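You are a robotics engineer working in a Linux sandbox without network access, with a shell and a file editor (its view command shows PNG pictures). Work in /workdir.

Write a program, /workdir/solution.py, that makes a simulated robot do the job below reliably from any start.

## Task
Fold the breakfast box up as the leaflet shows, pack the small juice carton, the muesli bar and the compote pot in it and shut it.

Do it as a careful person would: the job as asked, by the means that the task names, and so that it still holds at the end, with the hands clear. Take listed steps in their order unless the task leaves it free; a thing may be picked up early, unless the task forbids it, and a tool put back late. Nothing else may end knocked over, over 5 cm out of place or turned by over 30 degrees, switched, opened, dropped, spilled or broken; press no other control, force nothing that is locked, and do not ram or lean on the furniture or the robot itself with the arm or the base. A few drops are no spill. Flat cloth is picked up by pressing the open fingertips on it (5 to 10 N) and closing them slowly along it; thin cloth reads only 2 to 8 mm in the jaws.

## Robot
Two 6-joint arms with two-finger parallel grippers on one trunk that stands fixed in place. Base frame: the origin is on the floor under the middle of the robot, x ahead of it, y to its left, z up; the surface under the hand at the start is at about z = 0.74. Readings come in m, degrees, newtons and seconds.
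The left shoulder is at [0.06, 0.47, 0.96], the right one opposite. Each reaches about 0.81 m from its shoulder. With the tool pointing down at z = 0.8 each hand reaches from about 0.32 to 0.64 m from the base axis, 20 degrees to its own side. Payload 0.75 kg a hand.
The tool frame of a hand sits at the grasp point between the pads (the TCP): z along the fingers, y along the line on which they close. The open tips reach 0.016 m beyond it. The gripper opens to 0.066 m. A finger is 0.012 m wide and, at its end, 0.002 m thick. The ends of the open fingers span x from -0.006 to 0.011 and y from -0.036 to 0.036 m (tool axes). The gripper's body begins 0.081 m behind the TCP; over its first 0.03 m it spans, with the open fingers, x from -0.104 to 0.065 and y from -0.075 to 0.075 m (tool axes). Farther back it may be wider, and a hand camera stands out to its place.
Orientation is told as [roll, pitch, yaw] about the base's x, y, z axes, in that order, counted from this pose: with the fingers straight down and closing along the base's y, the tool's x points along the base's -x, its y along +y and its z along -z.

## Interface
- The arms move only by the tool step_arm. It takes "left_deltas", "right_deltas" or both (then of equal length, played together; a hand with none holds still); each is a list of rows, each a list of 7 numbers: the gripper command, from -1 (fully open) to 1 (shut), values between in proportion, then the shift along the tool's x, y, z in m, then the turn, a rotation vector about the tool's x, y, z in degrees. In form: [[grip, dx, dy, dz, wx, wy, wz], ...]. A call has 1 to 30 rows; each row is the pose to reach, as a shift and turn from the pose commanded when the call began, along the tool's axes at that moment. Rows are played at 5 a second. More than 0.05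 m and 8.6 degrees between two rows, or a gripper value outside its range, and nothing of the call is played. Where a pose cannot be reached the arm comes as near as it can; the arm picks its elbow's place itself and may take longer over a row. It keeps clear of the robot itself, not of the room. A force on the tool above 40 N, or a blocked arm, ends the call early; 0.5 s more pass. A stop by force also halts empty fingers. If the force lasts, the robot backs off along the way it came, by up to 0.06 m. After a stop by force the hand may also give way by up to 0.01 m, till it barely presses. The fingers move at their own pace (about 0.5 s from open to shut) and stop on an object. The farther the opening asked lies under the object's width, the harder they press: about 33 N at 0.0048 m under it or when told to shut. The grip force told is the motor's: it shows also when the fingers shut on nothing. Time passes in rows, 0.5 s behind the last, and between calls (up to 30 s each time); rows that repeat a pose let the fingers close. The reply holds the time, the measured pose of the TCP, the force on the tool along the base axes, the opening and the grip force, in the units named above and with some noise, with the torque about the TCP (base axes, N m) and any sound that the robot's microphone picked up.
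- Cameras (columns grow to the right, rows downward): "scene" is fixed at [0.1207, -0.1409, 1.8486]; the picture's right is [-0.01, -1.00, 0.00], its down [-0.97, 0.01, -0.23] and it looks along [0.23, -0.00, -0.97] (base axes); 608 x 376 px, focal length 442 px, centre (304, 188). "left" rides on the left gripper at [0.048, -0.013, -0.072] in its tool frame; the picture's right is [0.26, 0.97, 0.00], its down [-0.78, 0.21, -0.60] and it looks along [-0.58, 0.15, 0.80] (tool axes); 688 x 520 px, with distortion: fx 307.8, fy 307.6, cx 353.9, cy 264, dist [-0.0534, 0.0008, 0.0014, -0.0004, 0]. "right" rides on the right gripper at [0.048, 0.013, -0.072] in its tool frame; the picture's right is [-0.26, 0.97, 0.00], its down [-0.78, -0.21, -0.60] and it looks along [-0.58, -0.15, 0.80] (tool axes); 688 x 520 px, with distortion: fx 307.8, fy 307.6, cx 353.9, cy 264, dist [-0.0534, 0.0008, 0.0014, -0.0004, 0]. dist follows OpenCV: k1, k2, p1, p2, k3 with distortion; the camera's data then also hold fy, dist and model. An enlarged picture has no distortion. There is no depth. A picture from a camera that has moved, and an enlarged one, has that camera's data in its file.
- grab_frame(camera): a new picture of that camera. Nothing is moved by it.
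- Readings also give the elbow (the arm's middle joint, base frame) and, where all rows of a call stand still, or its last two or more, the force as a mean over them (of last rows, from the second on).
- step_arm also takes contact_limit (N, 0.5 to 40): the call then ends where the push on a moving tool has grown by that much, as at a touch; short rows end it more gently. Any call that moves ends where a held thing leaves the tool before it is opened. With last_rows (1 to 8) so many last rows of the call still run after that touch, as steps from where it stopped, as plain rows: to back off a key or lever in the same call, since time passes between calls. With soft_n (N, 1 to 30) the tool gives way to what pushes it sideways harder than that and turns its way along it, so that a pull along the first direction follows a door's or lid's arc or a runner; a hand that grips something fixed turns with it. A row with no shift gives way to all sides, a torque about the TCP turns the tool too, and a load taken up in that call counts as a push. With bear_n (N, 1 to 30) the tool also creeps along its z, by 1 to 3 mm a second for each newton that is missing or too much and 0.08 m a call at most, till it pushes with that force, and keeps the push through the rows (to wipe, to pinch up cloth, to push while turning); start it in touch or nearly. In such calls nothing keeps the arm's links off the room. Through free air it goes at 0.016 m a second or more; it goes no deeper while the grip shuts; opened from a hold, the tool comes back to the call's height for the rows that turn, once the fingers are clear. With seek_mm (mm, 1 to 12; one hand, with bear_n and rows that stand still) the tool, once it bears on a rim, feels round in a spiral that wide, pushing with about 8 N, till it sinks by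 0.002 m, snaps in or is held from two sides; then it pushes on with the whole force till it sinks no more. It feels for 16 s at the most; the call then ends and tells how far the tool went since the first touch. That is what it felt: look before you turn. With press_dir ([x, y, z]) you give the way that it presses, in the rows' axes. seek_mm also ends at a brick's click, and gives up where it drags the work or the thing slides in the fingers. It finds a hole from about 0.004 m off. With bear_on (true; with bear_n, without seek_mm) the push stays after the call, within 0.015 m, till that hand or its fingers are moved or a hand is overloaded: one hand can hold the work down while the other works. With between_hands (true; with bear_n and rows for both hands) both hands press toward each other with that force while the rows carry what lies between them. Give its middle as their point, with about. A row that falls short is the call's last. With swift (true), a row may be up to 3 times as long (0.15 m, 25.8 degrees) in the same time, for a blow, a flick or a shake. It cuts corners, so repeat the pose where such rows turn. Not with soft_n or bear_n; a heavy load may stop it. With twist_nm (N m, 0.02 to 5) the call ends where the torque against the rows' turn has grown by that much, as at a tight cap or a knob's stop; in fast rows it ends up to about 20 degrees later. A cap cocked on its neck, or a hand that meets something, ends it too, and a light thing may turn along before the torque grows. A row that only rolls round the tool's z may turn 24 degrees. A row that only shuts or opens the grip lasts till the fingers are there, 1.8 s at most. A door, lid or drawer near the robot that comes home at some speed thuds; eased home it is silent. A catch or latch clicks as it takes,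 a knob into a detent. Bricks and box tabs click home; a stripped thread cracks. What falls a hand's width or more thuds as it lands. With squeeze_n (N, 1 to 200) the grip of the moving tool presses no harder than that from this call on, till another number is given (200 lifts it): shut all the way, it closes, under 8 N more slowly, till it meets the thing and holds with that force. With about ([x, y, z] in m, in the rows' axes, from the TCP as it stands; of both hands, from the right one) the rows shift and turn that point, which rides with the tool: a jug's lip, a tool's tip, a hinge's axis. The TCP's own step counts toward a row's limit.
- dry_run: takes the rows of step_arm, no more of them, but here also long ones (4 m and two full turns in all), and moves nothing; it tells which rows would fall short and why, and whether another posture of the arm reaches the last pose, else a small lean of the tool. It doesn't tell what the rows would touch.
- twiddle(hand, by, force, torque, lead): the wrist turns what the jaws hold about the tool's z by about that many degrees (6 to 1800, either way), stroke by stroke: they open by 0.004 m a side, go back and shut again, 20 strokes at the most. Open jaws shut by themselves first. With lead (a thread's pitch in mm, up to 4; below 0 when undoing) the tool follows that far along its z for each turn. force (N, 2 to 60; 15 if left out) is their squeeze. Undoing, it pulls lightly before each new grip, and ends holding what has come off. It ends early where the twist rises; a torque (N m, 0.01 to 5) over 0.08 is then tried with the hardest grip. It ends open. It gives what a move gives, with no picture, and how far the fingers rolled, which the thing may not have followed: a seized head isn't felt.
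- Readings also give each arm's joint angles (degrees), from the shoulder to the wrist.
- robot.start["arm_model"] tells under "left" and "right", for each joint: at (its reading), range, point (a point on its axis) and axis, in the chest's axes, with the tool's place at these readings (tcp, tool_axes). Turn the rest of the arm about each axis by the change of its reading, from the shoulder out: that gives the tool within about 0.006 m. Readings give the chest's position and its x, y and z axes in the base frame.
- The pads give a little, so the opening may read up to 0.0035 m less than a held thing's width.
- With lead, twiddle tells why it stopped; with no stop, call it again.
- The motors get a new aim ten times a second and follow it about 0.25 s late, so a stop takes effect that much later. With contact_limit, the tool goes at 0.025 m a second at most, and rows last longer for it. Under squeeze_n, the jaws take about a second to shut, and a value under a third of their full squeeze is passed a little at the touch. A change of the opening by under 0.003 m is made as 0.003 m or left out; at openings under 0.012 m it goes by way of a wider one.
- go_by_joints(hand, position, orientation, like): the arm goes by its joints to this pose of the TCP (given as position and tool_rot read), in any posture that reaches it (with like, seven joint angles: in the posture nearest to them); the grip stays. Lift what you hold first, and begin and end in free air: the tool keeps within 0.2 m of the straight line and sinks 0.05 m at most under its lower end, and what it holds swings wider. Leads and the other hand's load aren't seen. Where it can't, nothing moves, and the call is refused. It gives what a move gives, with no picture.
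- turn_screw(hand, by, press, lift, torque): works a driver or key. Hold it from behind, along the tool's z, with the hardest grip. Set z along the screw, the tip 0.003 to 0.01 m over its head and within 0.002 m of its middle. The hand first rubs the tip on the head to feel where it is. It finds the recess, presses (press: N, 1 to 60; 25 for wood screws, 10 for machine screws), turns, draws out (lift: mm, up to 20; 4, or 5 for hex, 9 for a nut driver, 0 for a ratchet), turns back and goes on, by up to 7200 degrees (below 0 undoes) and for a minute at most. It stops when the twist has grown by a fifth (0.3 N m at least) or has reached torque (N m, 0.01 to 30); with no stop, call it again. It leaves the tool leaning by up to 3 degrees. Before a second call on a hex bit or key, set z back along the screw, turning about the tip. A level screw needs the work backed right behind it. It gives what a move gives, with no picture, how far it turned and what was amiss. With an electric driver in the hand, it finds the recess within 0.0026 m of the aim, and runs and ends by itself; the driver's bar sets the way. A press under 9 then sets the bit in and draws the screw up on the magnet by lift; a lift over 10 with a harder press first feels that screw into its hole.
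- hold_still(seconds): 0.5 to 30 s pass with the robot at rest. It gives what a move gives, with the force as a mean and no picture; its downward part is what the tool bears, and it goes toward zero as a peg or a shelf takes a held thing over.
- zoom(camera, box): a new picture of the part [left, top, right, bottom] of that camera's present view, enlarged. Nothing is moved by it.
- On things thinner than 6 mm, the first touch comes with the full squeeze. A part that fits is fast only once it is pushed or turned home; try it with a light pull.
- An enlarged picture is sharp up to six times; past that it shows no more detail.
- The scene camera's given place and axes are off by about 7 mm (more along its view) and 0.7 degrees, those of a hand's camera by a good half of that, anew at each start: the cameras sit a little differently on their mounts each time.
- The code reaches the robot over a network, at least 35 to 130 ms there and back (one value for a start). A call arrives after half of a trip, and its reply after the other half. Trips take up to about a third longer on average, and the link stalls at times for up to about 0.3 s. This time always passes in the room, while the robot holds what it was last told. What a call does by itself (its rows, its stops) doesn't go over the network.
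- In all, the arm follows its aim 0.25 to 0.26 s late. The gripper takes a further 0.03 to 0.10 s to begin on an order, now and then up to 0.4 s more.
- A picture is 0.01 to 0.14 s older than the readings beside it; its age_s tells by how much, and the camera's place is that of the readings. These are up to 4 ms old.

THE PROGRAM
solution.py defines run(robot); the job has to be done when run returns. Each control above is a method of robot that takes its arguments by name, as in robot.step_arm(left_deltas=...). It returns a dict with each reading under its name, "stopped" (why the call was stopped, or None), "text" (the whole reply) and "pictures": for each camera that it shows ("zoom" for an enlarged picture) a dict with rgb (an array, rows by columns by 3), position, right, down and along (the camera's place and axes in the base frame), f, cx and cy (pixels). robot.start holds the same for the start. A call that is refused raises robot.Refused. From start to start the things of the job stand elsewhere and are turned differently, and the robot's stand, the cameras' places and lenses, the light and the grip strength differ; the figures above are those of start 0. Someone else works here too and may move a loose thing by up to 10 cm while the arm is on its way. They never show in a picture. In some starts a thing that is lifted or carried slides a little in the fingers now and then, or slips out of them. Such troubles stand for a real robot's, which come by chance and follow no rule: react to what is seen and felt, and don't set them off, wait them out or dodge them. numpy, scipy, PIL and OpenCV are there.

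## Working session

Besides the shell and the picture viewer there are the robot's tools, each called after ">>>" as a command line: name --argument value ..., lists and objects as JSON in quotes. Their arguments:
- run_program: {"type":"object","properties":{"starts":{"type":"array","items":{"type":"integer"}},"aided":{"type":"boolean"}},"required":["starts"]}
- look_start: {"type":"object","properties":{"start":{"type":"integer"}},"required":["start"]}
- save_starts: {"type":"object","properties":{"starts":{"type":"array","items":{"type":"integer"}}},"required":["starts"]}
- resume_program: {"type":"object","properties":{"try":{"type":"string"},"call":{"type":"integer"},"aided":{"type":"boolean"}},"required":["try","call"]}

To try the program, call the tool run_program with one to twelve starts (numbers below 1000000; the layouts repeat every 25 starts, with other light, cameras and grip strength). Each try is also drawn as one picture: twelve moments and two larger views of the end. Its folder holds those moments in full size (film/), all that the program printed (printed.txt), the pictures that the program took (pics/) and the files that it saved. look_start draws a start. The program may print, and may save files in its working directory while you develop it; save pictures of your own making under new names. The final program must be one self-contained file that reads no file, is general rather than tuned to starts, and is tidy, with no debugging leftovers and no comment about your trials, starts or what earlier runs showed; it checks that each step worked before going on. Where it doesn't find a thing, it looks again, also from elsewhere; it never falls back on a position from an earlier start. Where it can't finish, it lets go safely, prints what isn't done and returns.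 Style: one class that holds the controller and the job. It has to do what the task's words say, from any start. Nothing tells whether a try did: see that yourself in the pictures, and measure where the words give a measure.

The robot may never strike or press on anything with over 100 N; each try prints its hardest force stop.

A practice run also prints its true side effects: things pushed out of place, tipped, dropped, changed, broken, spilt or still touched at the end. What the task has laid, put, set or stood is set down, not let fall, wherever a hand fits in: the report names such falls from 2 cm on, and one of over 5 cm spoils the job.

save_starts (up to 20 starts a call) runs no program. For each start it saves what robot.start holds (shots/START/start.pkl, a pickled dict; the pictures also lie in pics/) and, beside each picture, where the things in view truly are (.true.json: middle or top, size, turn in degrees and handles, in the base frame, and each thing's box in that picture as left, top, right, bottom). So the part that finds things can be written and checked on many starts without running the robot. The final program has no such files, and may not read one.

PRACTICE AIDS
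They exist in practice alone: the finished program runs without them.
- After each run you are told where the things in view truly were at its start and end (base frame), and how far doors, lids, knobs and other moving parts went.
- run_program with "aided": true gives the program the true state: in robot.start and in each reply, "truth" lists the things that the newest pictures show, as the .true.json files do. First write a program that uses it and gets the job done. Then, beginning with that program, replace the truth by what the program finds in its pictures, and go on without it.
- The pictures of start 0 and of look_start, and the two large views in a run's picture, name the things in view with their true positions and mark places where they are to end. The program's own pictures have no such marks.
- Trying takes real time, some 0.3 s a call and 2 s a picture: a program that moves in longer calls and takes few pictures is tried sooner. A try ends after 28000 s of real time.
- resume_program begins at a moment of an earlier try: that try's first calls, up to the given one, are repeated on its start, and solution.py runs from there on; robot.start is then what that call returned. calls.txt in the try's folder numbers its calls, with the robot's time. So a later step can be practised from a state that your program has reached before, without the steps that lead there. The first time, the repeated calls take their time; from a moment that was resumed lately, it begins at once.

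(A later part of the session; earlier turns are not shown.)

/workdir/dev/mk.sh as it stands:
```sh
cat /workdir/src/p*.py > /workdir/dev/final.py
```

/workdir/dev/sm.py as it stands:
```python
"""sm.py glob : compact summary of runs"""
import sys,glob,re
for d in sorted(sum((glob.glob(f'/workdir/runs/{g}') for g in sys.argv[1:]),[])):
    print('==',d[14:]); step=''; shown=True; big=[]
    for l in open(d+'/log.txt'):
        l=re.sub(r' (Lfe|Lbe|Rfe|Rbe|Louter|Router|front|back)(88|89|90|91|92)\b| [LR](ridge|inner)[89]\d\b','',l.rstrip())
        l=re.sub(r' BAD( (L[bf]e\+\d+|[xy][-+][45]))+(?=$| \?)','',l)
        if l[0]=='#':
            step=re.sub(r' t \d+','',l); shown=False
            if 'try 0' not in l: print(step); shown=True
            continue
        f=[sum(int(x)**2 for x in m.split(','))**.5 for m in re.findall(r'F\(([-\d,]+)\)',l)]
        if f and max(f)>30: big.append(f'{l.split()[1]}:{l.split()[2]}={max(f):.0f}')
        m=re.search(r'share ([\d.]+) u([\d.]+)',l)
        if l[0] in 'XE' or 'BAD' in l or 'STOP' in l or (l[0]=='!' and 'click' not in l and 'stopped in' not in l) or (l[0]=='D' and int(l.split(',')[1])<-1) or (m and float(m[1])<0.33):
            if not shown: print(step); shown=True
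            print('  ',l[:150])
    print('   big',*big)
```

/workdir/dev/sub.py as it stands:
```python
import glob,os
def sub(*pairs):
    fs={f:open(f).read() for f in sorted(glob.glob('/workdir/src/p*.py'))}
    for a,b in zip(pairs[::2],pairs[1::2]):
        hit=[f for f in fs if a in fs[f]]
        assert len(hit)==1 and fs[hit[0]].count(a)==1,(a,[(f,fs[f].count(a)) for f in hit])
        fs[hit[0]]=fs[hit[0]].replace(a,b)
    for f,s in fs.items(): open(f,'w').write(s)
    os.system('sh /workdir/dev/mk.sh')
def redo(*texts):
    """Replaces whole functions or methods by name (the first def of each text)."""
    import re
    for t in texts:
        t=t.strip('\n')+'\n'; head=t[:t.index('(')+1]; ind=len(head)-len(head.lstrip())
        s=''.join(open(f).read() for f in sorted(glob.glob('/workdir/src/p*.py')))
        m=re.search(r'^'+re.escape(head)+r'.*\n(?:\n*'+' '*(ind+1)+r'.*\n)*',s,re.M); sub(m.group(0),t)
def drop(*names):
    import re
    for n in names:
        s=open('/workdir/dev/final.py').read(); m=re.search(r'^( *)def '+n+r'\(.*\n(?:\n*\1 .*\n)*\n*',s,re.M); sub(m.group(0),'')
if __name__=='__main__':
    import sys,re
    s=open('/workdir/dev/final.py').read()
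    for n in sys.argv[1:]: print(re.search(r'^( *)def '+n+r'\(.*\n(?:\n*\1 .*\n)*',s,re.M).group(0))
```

```bash
cd /workdir && wc -l src/* && python dev/sub.py steps bend_flaps
```

```text
  294 src/p1_geometry.py
  364 src/p2_vision.py
  421 src/p3_control.py
  663 src/p4_job.py
 1742 total
    def steps(self):
        yield "find the flat box", self.calibrate
        yield "find the goods", self.look_around
        yield "move the goods aside", self.clear_goods
        yield "lay the flat box straight", self.align_blank
        for wall in END:
            yield f"fold up the {wall} wall", self.fold_wall, wall
        for hand in HANDS:
            for wall in END:
                yield f"fold in the {hand} {wall} ear", self.fold_ear, hand, wall
            yield "set the back wall upright", self.erect_back, hand
            yield f"roll in and lock the {hand} wall", self.fold_side, hand
        yield "bend the tuck flap", self.bend_tuck
        yield "bend the lid's wings", self.bend_wings
        yield "set the box straight", self.place_box
        for name in GOODS:
            yield f"pack the {name}", self.pack, name
        yield "square the wings", self.square_wings
        yield "shut the lid", self.shut

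    def bend_flaps(self):
        creases = {"lid": (-60, 20), "tuck": (0, 100), "left wing": (0, 112), "right wing": (0, 112)}
        if self.tries:
            self.stand_by(*HANDS, high=True)
            self.observe(creases)
        self.hold_lid()
        if self.angle("tuck") < 48:
            self.bend_tuck()
        self.bend_wings()
        self.stand_by(*HANDS, high=True)
        self.observe(creases, shift=30)
        return self.angle("tuck") > 45 and min(self.angle("left wing"), self.angle("right wing")) > 86
```

```bash
cd /workdir && python dev/sm.py '076*' | cut -c1-220 | head -150
```

```text
== 076_start26
#14 bend_tuck  try 0 call 343
   X RuntimeError a place is out of the right hand's reach ['bend_tuck:1536', 'move:818', 'play:786']
   END 15 bend_tuck  (383,1,-90) t 593 real 1660
   big
== 076_start27
#5 fold_wall front try 0 call 184
   O 18 (398,3,-91) front145 back83 tuck-3 Lfe-6 Lbe-6 Rfe-22 share 0.53 u0.3 err (-6,1,2) BAD x-6
#14 bend_tuck  try 0 call 348
   X RuntimeError a place is out of the right hand's reach ['bend_tuck:1535', 'travel:873', 'detour:854']
#14 bend_tuck  try 1 call 358
   X RuntimeError a place is out of the right hand's reach ['bend_tuck:1535', 'travel:873', 'detour:854']
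#14 bend_tuck  try 2 call 368
   X RuntimeError a place is out of the right hand's reach ['bend_tuck:1535', 'travel:873', 'detour:854']
#14 bend_tuck  try 3 call 374
   X RuntimeError a place is out of the right hand's reach ['bend_tuck:1535', 'travel:873', 'detour:854']
   END 15 bend_tuck  (397,2,-89) t 592 real 1664
   big
== 076_start29
#2 clear_goods  try 0 call 51
   ! 95 heard: thud
#14 bend_tuck  try 0 call 318
   X RuntimeError a place is out of the right hand's reach ['bend_tuck:1535', 'travel:873', 'detour:854']
#14 bend_tuck  try 1 call 328
   X RuntimeError a place is out of the right hand's reach ['bend_tuck:1535', 'travel:873', 'detour:854']
#14 bend_tuck  try 2 call 338
   X RuntimeError a place is out of the right hand's reach ['bend_tuck:1535', 'travel:873', 'detour:854']
#14 bend_tuck  try 3 call 340
   X RuntimeError a place is out of the right hand's reach ['bend_tuck:1535', 'travel:873', 'detour:854']
   END 15 bend_tuck  (394,1,-90) t 567 real 1602
   big 194:fold_wall:38=30
== 076_start30
#2 clear_goods  try 0 call 51
   . 94 pick_up:26STOP L(-385,44,90)e(0,0,0)F(-1,-1,-2)w66/0 R(285,50,64)e(0,0,0)F(0,0,0)w29/0
   X RuntimeError stopped in row 3 (right hand): the held thing left the tool; the commanded pose is now the measured  ['clear_goods:1172', 'pick_up:1133
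#2 clear_goods  try 1 call 104
#14 bend_tuck  try 0 call 376
   X RuntimeError a place is out of the right hand's reach ['bend_tuck:1535', 'travel:873', 'detour:854']
#14 bend_tuck  try 1 call 386
   X RuntimeError a place is out of the right hand's reach ['bend_tuck:1535', 'travel:873', 'detour:854']
#14 bend_tuck  try 2 call 396
   X RuntimeError a place is out of the right hand's reach ['bend_tuck:1535', 'travel:873', 'detour:854']
#14 bend_tuck  try 3 call 398
   X RuntimeError a place is out of the right hand's reach ['bend_tuck:1535', 'travel:873', 'detour:854']
   END 15 bend_tuck  (397,1,-90) t 604 real 1642
   big 252:fold_wall:38=30
== 076_start31
#2 clear_goods  try 0 call 57
   X RuntimeError a pose is beyond the right arm's joints ['clear_goods:1172', 'park:1155', 'play:786']
   END 3 clear_goods  (354,-154,-63)  t 149 real 288
   big
== 076_start33
#2 clear_goods  try 0 call 51
   X RuntimeError the bar is not in the hand ['clear_goods:1172', 'pick_up:1135']
#2 clear_goods  try 1 call 118
#14 bend_tuck  try 0 call 353
   X RuntimeError a place is out of the right hand's reach ['bend_tuck:1536', 'move:818', 'play:786']
   END 15 bend_tuck  (392,3,-89) tuck-5 t 594 real 1675
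   big
== 076_start34
#4 fold_wall back try 0 call 137
   O 13 (346,-4,-97) Rbe15 share 0.47 u2.6 err (2,1,0) BAD Rbe-8
#4 fold_wall back try 1 call 149
   O 16 (408,7,-93) front4 back86 Lbe-6 Rbe3 share 0.42 u0.9 err (2,6,0) BAD y+6 ?back
#5 fold_wall front try 0 call 185
   . 204 take_ear:16STOP L(-1,-6,2)e(0,0,0)F(-4,-3,3)w0.0/22 R(159,-89,13)e(0,0,0)F(-3,4,0)w24/0
   X RuntimeError stopped in row 4 (right hand): the force on the tool passed its limit at 48 N (the readings are from ['fold_wall:1326', 'take_ear:1311'
#5 fold_wall front try 1 call 214
   . 226 take_ear:16STOP L(-2,-5,2)e(0,0,0)F(-3,-3,3)w0.0/22 R(156,-86,13)e(0,0,0)F(-2,2,1)w24/0
   X RuntimeError stopped in row 4 (right hand): the force on the tool passed its limit at 48 N (the readings are from ['fold_wall:1326', 'take_ear:1311'
#5 fold_wall front try 2 call 236
#9 fold_side left try 0 call 310
   O 26 (393,-4,-91) back87 Lbe87 Rbe3 share 0.44 u0.4 err (1,6,0) BAD y+6
#14 bend_tuck  try 0 call 388
   X RuntimeError a pose is beyond the right arm's joints ['bend_tuck:1535', 'travel:873', 'detour:854']
#14 bend_tuck  try 1 call 398
   X RuntimeError a pose is beyond the right arm's joints ['bend_tuck:1535', 'travel:873', 'detour:854']
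#14 bend_tuck  try 2 call 408
   X RuntimeError a pose is beyond the right arm's joints ['bend_tuck:1535', 'travel:873', 'detour:854']
#14 bend_tuck  try 3 call 414
   X RuntimeError a pose is beyond the right arm's joints ['bend_tuck:1535', 'travel:873', 'detour:854']
   END 15 bend_tuck  (394,1,-90) t 694 real 1848
   big
== 076_start35
#2 clear_goods  try 0 call 82
   ! 143 heard: thud
#3 align_blank  try 0 call 144
   O 19 (331,-17,-88)  share 0.41 u0.3 err (8,3,1) BAD x+8
#7 fold_ear left front try 0 call 271
   O 28 (387,-6,-91) back65 Lbe85 Rfe3 share 0.49 u1.5 err (6,4,1) BAD x+6 y+4
#9 fold_side left try 0 call 288
   O 30 (389,-8,-92) back87 Lbe85 Rfe3 share 0.42 u0.5 err (6,5,1) BAD x+6 y+5
#10 fold_ear right back try 0 call 312
   O 31 (389,-8,-91) back87 Rfe3 share 0.43 u0.4 err (6,5,0) BAD x+6 y+5 ?front
   O 32 (387,-4,-89) back87 share 0.33 u0.4 err (4,1,2) BAD x+4 front+14
   O 34 (387,-4,-89) share 0.35 u1.5 err (7,4,0) BAD x+7 y+4 ?Rbe
#11 fold_ear right front try 0 call 336
   O 35 (387,-4,-90) tuck-3 share 0.35 u1.6 err (6,4,1) BAD x+6 y+4
#13 fold_side right try 0 call 344
   O 36 (388,-3,-89) tuck-3 share 0.33 u0.5 err (6,3,1) BAD x+6
#14 bend_tuck  try 0 call 370
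   X RuntimeError a place is out of the right hand's reach ['bend_tuck:1535', 'travel:873', 'detour:854']
#14 bend_tuck  try 1 call 380
   X RuntimeError a place is out of the right hand's reach ['bend_tuck:1535', 'travel:873', 'detour:854']
#14 bend_tuck  try 2 call 390
   X RuntimeError a place is out of the right hand's reach ['bend_tuck:1535', 'travel:873', 'detour:854']
#14 bend_tuck  try 3 call 396
   X RuntimeError a place is out of the right hand's reach ['bend_tuck:1535', 'travel:873', 'detour:854']
   END 15 bend_tuck  (391,0,-89) t 646 real 1772
   big 242:fold_wall:38=34
== 076_start36
#3 align_blank  try 1 call 129
#14 bend_tuck  try 0 call 351
   X RuntimeError a place is out of the right hand's reach ['bend_tuck:1536', 'move:818', 'play:786']
   END 15 bend_tuck  (397,2,-89) t 574 real 1647
   big
== 076_start38
#14 bend_tuck  try 0 call 339
   X RuntimeError a place is out of the right hand's reach ['bend_tuck:1536', 'move:818', 'play:786']
   END 15 bend_tuck  (392,0,-89) Rbe87 t 579 real 1657
   big 213:fold_wall:38=30
== 076_start40
#13 fold_side right try 0 call 315
   O 30 (391,2,-90) share 0.46 u0.5 err (0,-2,1) BAD Rfe-6
#14 bend_tuck  try 0 call 341
   X RuntimeError a place is out of the right hand's reach ['bend_tuck:1536', 'move:818', 'play:786']
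   END 15 bend_tuck  (395,8,-89) t 575 real 1641
   big 215:fold_wall:38=30 352:let_go:2grip=30
== 076_start41
#14 bend_tuck  try 0 call 347
   X RuntimeError a place is out of the right hand's reach ['bend_tuck:1535', 'travel:873', 'detour:854']
#14 bend_tuck  try 1 call 357
   X RuntimeError a place is out of the right hand's reach ['bend_tuck:1535', 'travel:873', 'detour:854']
#14 bend_tuck  try 2 call 367
   X RuntimeError a place is out of the right hand's reach ['bend_tuck:1535', 'travel:873', 'detour:854']
#14 bend_tuck  try 3 call 373
   X RuntimeError a place is out of the right hand's reach ['bend_tuck:1535', 'travel:873', 'detour:854']
   END 15 bend_tuck  (390,0,-90) t 582 real 1640
   big
```

```bash
cd /workdir/dev && python - <<'E'
from sub import *
sub('''        yield "bend the tuck flap", self.bend_tuck
        yield "bend the lid's wings", self.bend_wings
''','''        yield "bend the lid's flaps", self.bend_flaps
''')
E
cat ../src/p4_job.py | head -420
```

```text
    # ------------------------------------------------------------------------------------------------ the goods

    def carries(self, hand):
        return self.width(hand) > 12 and self.reply[f"{hand}_grasp_force"] > 3

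    def grasp_for(self, hand, name, article):
        """The most upright grasp across an article's width that is within reach and clear of other things."""
        radial = angle_of(*(article.place - shoulder(hand)[:2]))
        yaws = ([(radial + swing, 0) for swing in range(-150, 151, 15)] if name == "pot" else
                [(article.yaw + flip + skew, skew) for flip in (0, 180) for skew in (0, -10, 10, -20, 20)])
        options = sorted((abs(tilt) + 3 * abs(lean) + 2 * abs(skew) + abs(wrap(yaw - radial)) / 12, yaw, tilt, lean)
                         for (yaw, skew), tilt, lean in product(yaws, range(-50, 51, 10), (0, -8, 8, -16, 16)))
        obstacles, grasps = self.obstacles(hand), []
        obstacles = obstacles[obstacles[:, 2] > TABLE + 0.005]
        for _, yaw, tilt, lean in options:
            axes = about(2, yaw) @ about(0, lean) @ about(1, tilt) @ DOWNWARD
            height = max(GRASP_HEIGHT[name], 4 + np.abs(axes[2, :2]) @ [6, OPEN / 2])
            tip = np.r_[article.place + 0.01 * axes[:2, 2], TABLE + height / 1000]
            farther = tip + 0.008 * about(2, radial)[:, 0]
            if self.reaches(hand, (farther, axes, OPEN), (farther + 0.05 * UP, axes, OPEN), (tip, axes, OPEN)):
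                grasps.append((clearance(tip, axes, OPEN, obstacles), tip, axes))
                if grasps[-1][0] > 3 or len(grasps) > 150:
                    break
        if not grasps:
            raise RuntimeError(f"the {name} is out of reach")
        return max(grasps, key=lambda grasp: grasp[0])[1:]

    def pick_up(self, name, lift):
        """Takes an article with the hand on its side, lifts it (mm) and tells which hand that is."""
        if name not in self.goods and not self.look_around():
            raise RuntimeError(f"the {name} is not in sight")
        hand = "left" if self.goods[name].place[1] > 0.02 else "right"
        article = self.goods.pop(name)
        tip, axes = self.grasp_for(hand, name, article)
        for above in (130, 30, 30, 30):
            self.goods[name] = article
            back = (above + GOODS[name][2] - GRASP_HEIGHT[name]) / 1000
            self.go_to_look(hand, tip + back * axes[:, 2] / axes[2, 2], axes)
            last = self.goods.pop(name)
            article = find_article(self.look(hand), name, last.place - 0.12, last.place + 0.12, 1.5)
            if article.score < 0.22:
                raise RuntimeError(f"the {name} is not where it was seen")
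            tip, axes = self.grasp_for(hand, name, article)
            if above < 100 and np.linalg.norm(article.place - last.place) < 0.008:
                break
        self.travel(hand, tip + (back - 0.015) * axes[:, 2] / axes[2, 2], axes)
        self.settle(hand)
        self.move(hand, (tip, axes, OPEN), step=12)
        self.settle(hand)
        self.grip(hand, 0, squeeze=10)
        self.wait(1)
        self.holds[hand], self.grasp_level = name, self.pose(hand)[0][2]
        for height in (0, 10, lift):
            self.move(hand, (tip + height / 1000 * UP, None, None), step=15)
            if not self.carries(hand):
                raise RuntimeError(f"the {name} is not in the hand")
        return hand

    def room_around(self, place, name):
        """How far (m) the box and the other goods are from this place."""
        points = [box_points(self.box)] + [article_points(other, self.goods[other]) for other in self.goods.keys() - {name}]
        return np.linalg.norm(np.vstack(points)[:, :2] - place, axis=1).min()

    def park(self, hand):
        """Sets the carried article down beside the work place."""
        name, (tip, axes) = self.holds[hand], self.aim(hand)
        places = sorted(np.array(PARKING[hand]), key=lambda place: -min(self.room_around(place, name), 0.07))
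        heading = angle_of(axes[1, 1], -axes[0, 1])
        for place, swing in product(places, sorted((wrap(-heading), wrap(180 - heading)), key=abs) + [0]):
            turned = about(2, swing) @ axes
            drawn_in = np.minimum(tip, [max(place[0], 0.5), 1, 2])
            rows = self.route(hand, (drawn_in, None, None), (np.r_[place, tip[2]], turned, None))
            if self.reaches(hand, *rows, (np.r_[place, self.grasp_level], turned, OPEN)):
                break
        self.trim[hand] = np.zeros(6)
        self.play({hand: rows})
        self.move(hand, (np.r_[place, self.grasp_level + 0.01], None, None), step=15)
        self.settle(hand)
        self.move(hand, (np.r_[place, self.grasp_level + 0.002], None, None), step=5)
        self.let_go(hand, OPEN, 80)
        self.goods[name] = SimpleNamespace(place=place, yaw=angle_of(*self.aim(hand)[1][:2, 1]) + 90)

    def clear_goods(self):
        """Moves those goods aside that lie where the box and the hands will need room."""
        self.observe()
        if len(self.goods) < len(GOODS) and not self.look_around():
            return False
        for name in sorted(GOODS, key=lambda name: -abs(self.goods[name].place[1])):
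            place = self.goods[name].place
            hand = "left" if place[1] > 0 else "right"
            if (abs(place[1]) < abs(PARKING[hand][0][1]) - 0.015 or self.room_around(place, name) < 0.06
                    or np.linalg.norm(place - shoulder(hand)[:2]) > 0.55):
                self.park(self.pick_up(name, 46))
        return True

    def offset_in_hand(self, hand, axes):
        """How far (m) along the tool's x the carried article's middle lies, if it was taken with these axes."""
        name, view, (tip, tool) = self.holds[hand], self.look(hand), self.pose(hand)
        if not self.carries(hand):
            raise RuntimeError(f"the {name} has left the hand")
        view.place, view.axes = self.grasp_level * UP + axes @ tool.T @ (view.place - tip), axes @ tool.T @ view.axes
        article = find_article(view, name, (-0.03, -0.03), (0.03, 0.03), 1.5)
        return article.place @ axes[:2, 0] if article.score > 0.35 else 0

    def pack(self, name):
        """Sets an article down in its place in the box, allowing for where it sits in the fingers."""
        x, y, z, lean = PACKED[name]
        hand = self.pick_up(name, 46)
        grasp = self.aim(hand)
        self.observe()
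        place, axes = self.spot("right", x, y, 0)[:2], self.tool(hand, 0, 90, lean=lean)
        axes = axes @ about(1, angle_of(-grasp[1][2, 2], grasp[1][2, 0]))
        self.move(hand, (np.r_[grasp[0][:2], TABLE + (z + 75) / 1000], None, None))
        self.travel(hand, self.spot(hand, 250, -30, z + 80), axes)
        self.move(hand, self.at("right", x, -30, z + 80), self.at("right", x, 0.7 * y, z + 70))
        x -= 1000 * self.offset_in_hand(hand, grasp[1]) * axes[:, 0] @ self.vector("right", 1, 0, 0)
        self.move(hand, self.at("right", x, 0.8 * y, z + 55), self.at("right", x, y, z + 10), step=15)
        self.move(hand, self.at("right", x, y, z), step=5)
        self.grip(hand, min(GOODS[name][1] + 7, OPEN), squeeze=10)
        self.holds[hand] = None
        self.move(hand, self.at("right", x, 0.8 * y, z + 70), step=15)
        self.move(hand, self.at("right", x, -30, z + 90))
        article = find_article(self.look(hand), name, place - 0.06, place + 0.06, 1.5)
        self.move(hand, self.at(hand, 230, -30, z + 90))
        self.stand_by(hand)
        if article.score < 0.3:
            return False
        self.goods[name] = article
        askew = name != "pot" and abs(sin(article.yaw - self.box[2])) > 0.14
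        return np.linalg.norm(article.place - place) < 0.008 + 0.001 * self.tries and not askew

    # ------------------------------------------------------------------------------------------------ folding

    def depth(self):
        """How far ahead (mm) the table is free."""
        return 1000 * min((x for x, y, _ in self.leaflet if abs(y) < 0.12), default=0.55)

    def work_place(self):
        """Where the box is folded; once its walls stand, nearer, so that the lid can lean back."""
        if self.angle("right outer") > 80:
            return np.array([np.clip(self.depth() - 215, 325, 358), -20, -90])
        return np.array([np.clip(self.depth() - 190, 355, 390), 0, -90])

    def drag_rows(self, hand, target, points):
        """Rows for a closed fingertip that rides on one of these points of the flat blank to the target, or None."""
        places = np.linspace(self.box[:3], target, int(np.abs((target - self.box[:3]) / [10, 10, 3]).max()) + 2)
        for (x, y), azimuth, pitch in product(points, (20, 0, -20, 35), (60, 50, 40)):
            axes = about(2, -90 - self.box[2]) @ self.tool(hand, azimuth, pitch)
            point = [SIDE[hand] * x, y, 2.5 + 5.7 * cos(pitch)]
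            rows = [((np.r_[place[:2], 1000 * TABLE] + about(2, place[2]) @ point) / 1000, axes, 0) for place in places]
            if self.reaches(hand, *rows, (rows[0][0] - [0.008, 0, 0], axes, 0), (rows[-1][0] - [0.012, 0, 0], axes, 0)):
                return rows
        return None

    def align_blank(self):
        """Slides the flat blank square before the robot, under one fingertip of each hand."""
        low, high = np.array([257, -35, -96]), np.array([np.clip(self.depth() - 288, 272, 350), 15, -84])
        low[0] = max(low[0], high[0] - 60)
        target, leeway = (low + high) / 2, (high - low) / 2
        self.observe()
        if np.all(np.abs(self.box[:3] - target) < leeway):
            return True
        beyond = target + np.clip(target - self.box[:3], [-4, -4, -1], [4, 4, 1])
        routes = {hand: self.drag_rows(hand, beyond, ((135, 30), (128, 88), (200, 10), (120, 180))) for hand in HANDS}
        if not all(routes.values()):
            hand = "left" if self.box[1] > 0 else "right"
            routes = {hand: self.drag_rows(hand, np.r_[330, 0, self.box[2]], ((0, 70),))}
            if not routes[hand]:
                raise RuntimeError("the flat box is out of reach")
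        for hand, rows in routes.items():
            self.pin(hand, *rows[0][:2], 6)
        pushes = {hand: 2 * unit(rows[-1][0] - rows[0][0]) - 8 * UP for hand, rows in routes.items()}
        self.play(routes, pushes)
        for lift in (0, 0.04):
            self.play({hand: self.route(hand, (self.pose(hand)[0] + lift * UP, None, None), step=15) for hand in routes})
        self.box[:3], self.holds = target if len(routes) > 1 else (330, 0, self.box[2]), dict.fromkeys(HANDS)
        self.stand_by(*HANDS)
        self.observe(shift=30)
        return np.all(np.abs(self.box[:3] - target) < leeway)

    def pin(self, hand, tip, axes, force):
        """Holds the box down under the closed fingertips."""
        self.travel(hand, tip + 0.04 * UP, axes, 0)
        self.move(hand, (tip + 0.006 * UP, None, None), step=15)
        self.settle(hand)
        self.press(hand, tip, force)
        self.holds[hand] = "box"

    def pry_ear(self, end):
        """Bends a flat ear up: one finger stands on its crease, the other closes against its edge, the hand tilts."""
        hand, outward = "right", self.vector("right", 1, 0, 0)
        hinge, middle = np.cross(outward, UP), self.spot(hand, 129.3, end * 82, 2.5)
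        axes = turn(-(2, 1.3, 2.7)[self.tries % 3] * hinge) @ self.tool(hand, 0, 90, -90)
        self.travel(hand, middle + 0.03 * UP, axes, OPEN)
        self.move(hand, (middle + 0.005 * UP, None, None), step=12)
        self.settle(hand)
        self.press(hand, middle, 11)
        self.grip(hand, 50)
        tip, tool = self.pose(hand)
        pivot = tip - tool[:, 1] * np.sign(tool[:, 1] @ outward) * (self.width(hand) / 2 + 1) / 1000
        rows = [(pivot + turn(tilt * hinge) @ (tip - pivot), turn(tilt * hinge) @ axes, 50) for tilt in range(4, 41, 4)]
        self.play({hand: rows[:1] + [row for row in rows[1:] if self.reaches(hand, row)]}, {hand: -11 * UP})
        self.move(hand, (None, None, OPEN), (None, None, None))
        self.shift(hand, 4 * outward + 35 * UP)
        self.stand_by(hand)

    def by_ear(self, wall, angle, ear=None, height=93):
        """The right hand's waypoint when it pinches this wall's ear and the wall is at this angle."""
        end, name = END[wall], f"right {wall} ear"
        bend, slant = (np.interp(angle, WALL_STROKE[:, 0], WALL_STROKE[:, k]) for k in (1, 2))
        fingers, across = -np.array([cos(slant), end * sin(slant), 0]), np.array([-sin(slant), end * cos(slant), 0])
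        panel = self.on_panel("right", name, (angle, bend), 0, 0)[1]
        tip = self.on_panel("right", name, (angle, bend if ear is None else ear), 132, end * height)[0]
        return tip, panel @ np.c_[across, np.cross(fingers, across), fingers], None

    def take_ear(self, wall):
        """The left hand holds the floor down, the right one pinches the wall's ear."""
        end, angle = END[wall], self.angle(wall)
        if angle < 12:
            tip, axes, _ = self.by_ear(wall, 0)
            way = np.array([self.spot("right", 168, end * 90, 5), self.spot("right", 148, end * 90, 5), tip])
            way += self.vector("right", -0.008, 0, 0.009)
        else:
            tip, axes, _ = self.by_ear(wall, angle, self.angle(f"right {wall} ear"))
            way = [tip - 0.045 * axes[:, 2], tip]
        self.travel("right", way[0] + 0.025 * UP, axes, 24)
        self.move("right", (way[0], None, None), step=12)
        self.settle("right")
        if angle < 70:
            upright = self.tool("left", 0, 60) if wall == "back" else self.tool("left", 10, 62, 90)
            self.pin("left", self.spot("left", 0, 5 * end, 2.5 + np.abs(upright[2, :2]) @ [5.7, 2]), upright, 12)
        self.move("right", *[(point, None, None) for point in way[1:]], step=10)
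        self.grip("right", 0, squeeze=10)
        self.holds["right"] = "ear"

    def fold_wall(self, wall):
        """Folds a long wall by its ear far past upright, so that it springs back to upright."""
        end, ear = END[wall], f"right {wall} ear"
        self.stand_by(*HANDS)
        if self.tries:
            self.observe({wall: (0, 110), ear: (-30, 60)})
        if self.angle(wall) < 12 and self.angle(ear) < 9:
            self.pry_ear(end)
            self.observe({ear: (-2, 40)})
            if self.angle(ear) < 9:
                return False
        self.take_ear(wall)
        self.move("right", *[self.by_ear(wall, a) for a in (15, 30, 45, 60) if a > self.angle(wall)],
                  self.by_ear(wall, 80), step=10)
        self.grip("right", 0)
        self.check_pinch("right")
        if self.holds["left"]:
            self.shift("left", 10 * UP)
            self.move("left", self.at("left", 40, -5, 70), self.at("left", 120, -15, 95))
            self.holds["left"] = None
        self.box[:3], self.box[STATE.index(wall)] = self.work_place(), 80
        self.move("right", self.by_ear(wall, 80), step=15)
        self.stand_by("left")
        self.move("right", *[self.by_ear(wall, a) for a in (95, 110, 125, 138, 148)], step=10)
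        folded, pressed = self.by_ear(wall, 148), self.by_ear(wall, 156)
        way_back = [self.by_ear(wall, *stage) for stage in ((135, -17, 93), (120, -12, 91), (105, -10, 89), (91, -10, 87))]
        self.check_pinch("right")
        self.box[[STATE.index(ear), STATE.index(f"left {wall} ear")]] = -24, -6
        self.observe({wall: (130, 156)}, shift=30)
        axes = self.tool("left", -25 * end, 55 if wall == "back" else 68)

        def on_wall(angle, away):
            point, panel = self.on_panel("left", wall, (angle,), 80, end * 101, -away)
            return point - panel[:, 2] * (np.abs(panel[:, 2] @ axes[:, :2]) @ [0.0057, 0.002]), axes, 0

        self.travel("left", on_wall(145, 20)[0] + self.vector("left", 0.06, 0, 0.02), axes, 0)
        self.move("left", on_wall(145, 20))
        self.move("left", on_wall(145, 1), step=10)
        self.play({"left": self.route("left", *[on_wall(154, 1)] * 7, step=4), "right": self.route("right", pressed, step=10)},
                  {"left": -17 * UP}, pressing=True)
        self.play({"left": self.route("left", on_wall(146, 1), on_wall(146, 20), step=10),
                   "right": self.route("right", folded, step=10)})
        self.move("left", self.at("left", 200, -10, 70))
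        self.move("right", *way_back, step=10)
        self.let_go("right", 24)
        self.box[STATE.index(wall)] = 90
        self.stand_by(*HANDS)
        self.observe({wall: (40, 120), ear: (-35, 45)}, shift=20)
        return self.angle(wall) > 76

    def hold_front(self, hand):
        """Pinches the front wall from above and sets the box square on the work place."""
        if self.holds[hand] == "front":
            return
        if self.holds[OTHER[hand]]:
            self.let_go(OTHER[hand])
            self.stand_by(OTHER[hand])
            self.observe({"front": (60, 110)})
        y, axes = -58.5 - 42 * cos(self.angle("front")), self.tool(hand, 0, 62)
        self.travel(hand, *self.at(hand, 60, y, 80, axes, 40))
        self.move(hand, self.at(hand, 40, y, 33), step=15)
        self.move(hand, self.at(hand, 40, -58.5, 33))
        self.grip(hand, 0)
        self.check_pinch(hand)
        self.holds[hand] = "front"
        self.box[:3] = self.work_place()
        self.move(hand, self.at(hand, 40, -58.5, 33, self.tool(hand, 0, 62)), step=8)
        self.press(hand, self.spot(hand, 40, -58.5, 32.5), 5)
        self.observe({"front": (75, 105)}, shift=20)

    def fold_ear(self, hand, wall):
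        """Sweeps an ear inward with the closed fingers, far enough that it springs back to a right angle."""
        ear, end = f"{hand} {wall} ear", END[wall]
        if self.tries:
            self.observe({wall: (45, 110), ear: (-30, 120)})
        self.hold_front(OTHER[hand])
        loose = wall == "back" and self.angle(f"{OTHER[hand]} outer") < 60
        first, leaning = self.angle(ear) - 22, self.angle(wall)

        def on_ear(angle, radius=None, returning=False):
            stand = np.interp(180 if returning else angle, [0, 40, 90, 150], [leaning, 88, 86, 67]) if loose else 89
            radius = radius or np.interp(angle, [45, 160], [42, 32])
            tip = self.on_panel(hand, ear, (stand, angle), 103.5 + radius, end * 86, -3)[0]
            azimuth = np.interp(angle, [55, 90, 125, 160], [0, 5, 12, 22] if wall == "back" else [0, 0, 0, -6])
            return np.maximum(tip, [-1, -1, TABLE + 0.027]), self.tool(hand, azimuth, 41), 0

        self.travel(hand, *on_ear(min(first + 4, 30), 85))
        sweep = np.linspace(first, min(165 + 5 * self.tries, 178), 13)
        self.move(hand, *map(on_ear, sweep), step=12)
        self.wait(1.5 + 3 * self.tries)
        self.move(hand, *[on_ear(angle, None, True) for angle in range(145, 69, -15)], on_ear(30, 75, True), step=12)
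        self.box[STATE.index(ear)] = 90
        self.stand_by(hand)
        self.observe({wall: (45, 110), ear: (0, 130)})
        return self.angle(ear) > 81

    def erect_back(self, hand):
        """Pushes the back wall upright from behind, by the lid's wing, if it leans out."""
        self.hold_front(OTHER[hand])
        if self.angle("back") > 85:
            return True
        behind, ahead = 85 + 125 * cos(self.angle("back")), 52 - 9 * self.tries
        self.travel(hand, *self.at(hand, 200, behind, 120, self.tool(hand, 0, 20, 90), 0))
        self.move(hand, self.at(hand, 120, behind, 120))
        self.move(hand, self.at(hand, 120, ahead, 125), step=15)
        self.move(hand, self.at(hand, 120, 90, 125), step=5)
        self.move(hand, self.at(hand, 200, 90, 125))
        self.stand_by(hand)
        self.observe({"back": (55, 110), "lid": (-20, 20)})
        return self.angle("back") > 83

    def fork(self, hand, x, y, z, pitch=42, lean=8, gap=40):
        """A waypoint with the fingers one over the other, given by the lower and outer fingertip."""
        axes = self.tool(hand, 0, pitch, -90) @ about(1, -lean)
        outward = axes[:, 1] * np.sign(axes[:, 1] @ self.vector(hand, 1, 0, -1))
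        return self.spot(hand, x, y, z) - outward * gap / 2000, axes, gap

    def move_fork(self, hand, *stages, **options):
        self.move(hand, *[self.fork(hand, *stage) for stage in stages], **options)

    def raise_flap(self, hand):
        """The holding hand tips the box so that a finger gets under the side flap and lays it over the ears."""
        holder = OTHER[hand]
        self.travel(hand, *self.fork(hand, 262, -20, 40, 42, 0))
        self.move_fork(hand, (238, -20, 6, 42, 0), step=15)
        self.settle(hand)
        (level, axes), edge = self.aim(holder), self.spot(holder, 105.7, 0, 0)
        tipping = turn(5 * np.cross(self.vector(hand, 1, 0, 0), UP))
        self.move(holder, (edge + tipping @ (self.pose(holder)[0] - edge) + 0.002 * UP, tipping @ axes, None), step=4)
        self.move_fork(hand, (210, -20, 6, 42, 0), (200, -20, 32, 42, 0, 64), step=10)
        self.move(holder, (level, axes, None), step=4)
        self.press(holder, level, 5)
        self.move_fork(hand, (182, -20, 55, 42, 0, 64), (155, -20, 74, 42, 3, 64), (120, -20, 84, 42, 6, 64),
                       (92, -20, 80, 42, 10, 64), (86, -20, 70, 42, 10, 64), (90, -20, 66, 42, 10), step=10)

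    def iron_ridge(self, hand):
        """Breaks the crease on top of the outer wall with the back of a finger."""
        for depth in range(2, 8):
            self.move_fork(hand, (87 - depth, -20, 59 - 1.4 * depth, 42, 10), step=4, push=self.vector(hand, -1, 0, -4))
            if self.reply[f"{hand}_wrist_force"][2] > 16:
                break
        self.move_fork(hand, (90, -20, 68, 42, 10), (110, -20, 72, 42, 8, 10), step=10)

    def roll_side(self, hand):
        """One finger holds the outer wall upright while the other rolls the inner wall in."""
        self.move_fork(hand, (185, -20, 66, 42, 8, 10), (180, -20, 38, 42, 8, 36), (140, -22, 38, 42, 8, 36),
                       (125, -22, 45, 42, 8, 36), (107, -24, 49, 42, 8, 36), step=12)
        self.move_fork(hand, (107.5, -26, 47, 50, 11, 36), (108, -28, 44, 66, 14, 35), (108, -26, 41, 78, 16, 32),
                       (108, -22, 36, 90, 18, 28), (108, -14, 21, 90, 21, 22), step=7)

    def lock_side(self, hand):
        """Pinches the double wall and draws it down until both its tabs have clicked into the floor."""
        tip, axes, _ = self.fork(hand, 106.5, -12, 21, 90, 21, 6)
        for _ in range(2):
            self.move(hand, *[(tip, axes, 0)] * 5, squeeze_n=200)
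            for squeeze, depth in ((14, 0.005), (7, 0.009), (3, 0.013)):
                if self.clicks < 2:
                    self.press(hand, tip - depth * UP, 0.7 * squeeze, step=2, squeeze_n=squeeze)
            self.shift(hand, UP)
            self.grip(hand, 26, squeeze=14)
            if self.clicks >= 2:
                break
            self.move(hand, (tip + 0.008 * UP, None, None))
        self.move_fork(hand, (114, -30, 80, 90, 21, 26), (200, -40, 110, 90, 21, 26), squeeze_n=200)

    def fold_side(self, hand):
        outer, ridge, inner = (f"{hand} {part}" for part in ("outer", "ridge", "inner"))
        if self.tries:
            self.observe({outer: (0, 100), ridge: (0, 110), inner: (0, 120)})
        if self.angle(outer) < 85:
            self.clicks = 0
            self.hold_front(OTHER[hand])
            self.raise_flap(hand)
            self.iron_ridge(hand)
            self.roll_side(hand)
            self.lock_side(hand)
        elif self.clicks < 2:
            self.travel(hand, *self.fork(hand, 125, -30, 85, 90, 21, 56))
            self.move_fork(hand, (120, -14, 24, 90, 21, 56), (108, -14, 21, 90, 21, 22), step=12)
            self.lock_side(hand)
        self.box[[STATE.index(crease) for crease in (outer, ridge, inner)]] = 90
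        self.stand_by(hand)
        if self.clicks < 2 - self.tries // 2:
            return False
        self.observe({"back": (70, 105)} if self.clicks >= 2 else {"back": (70, 105), outer: (40, 100)})
```

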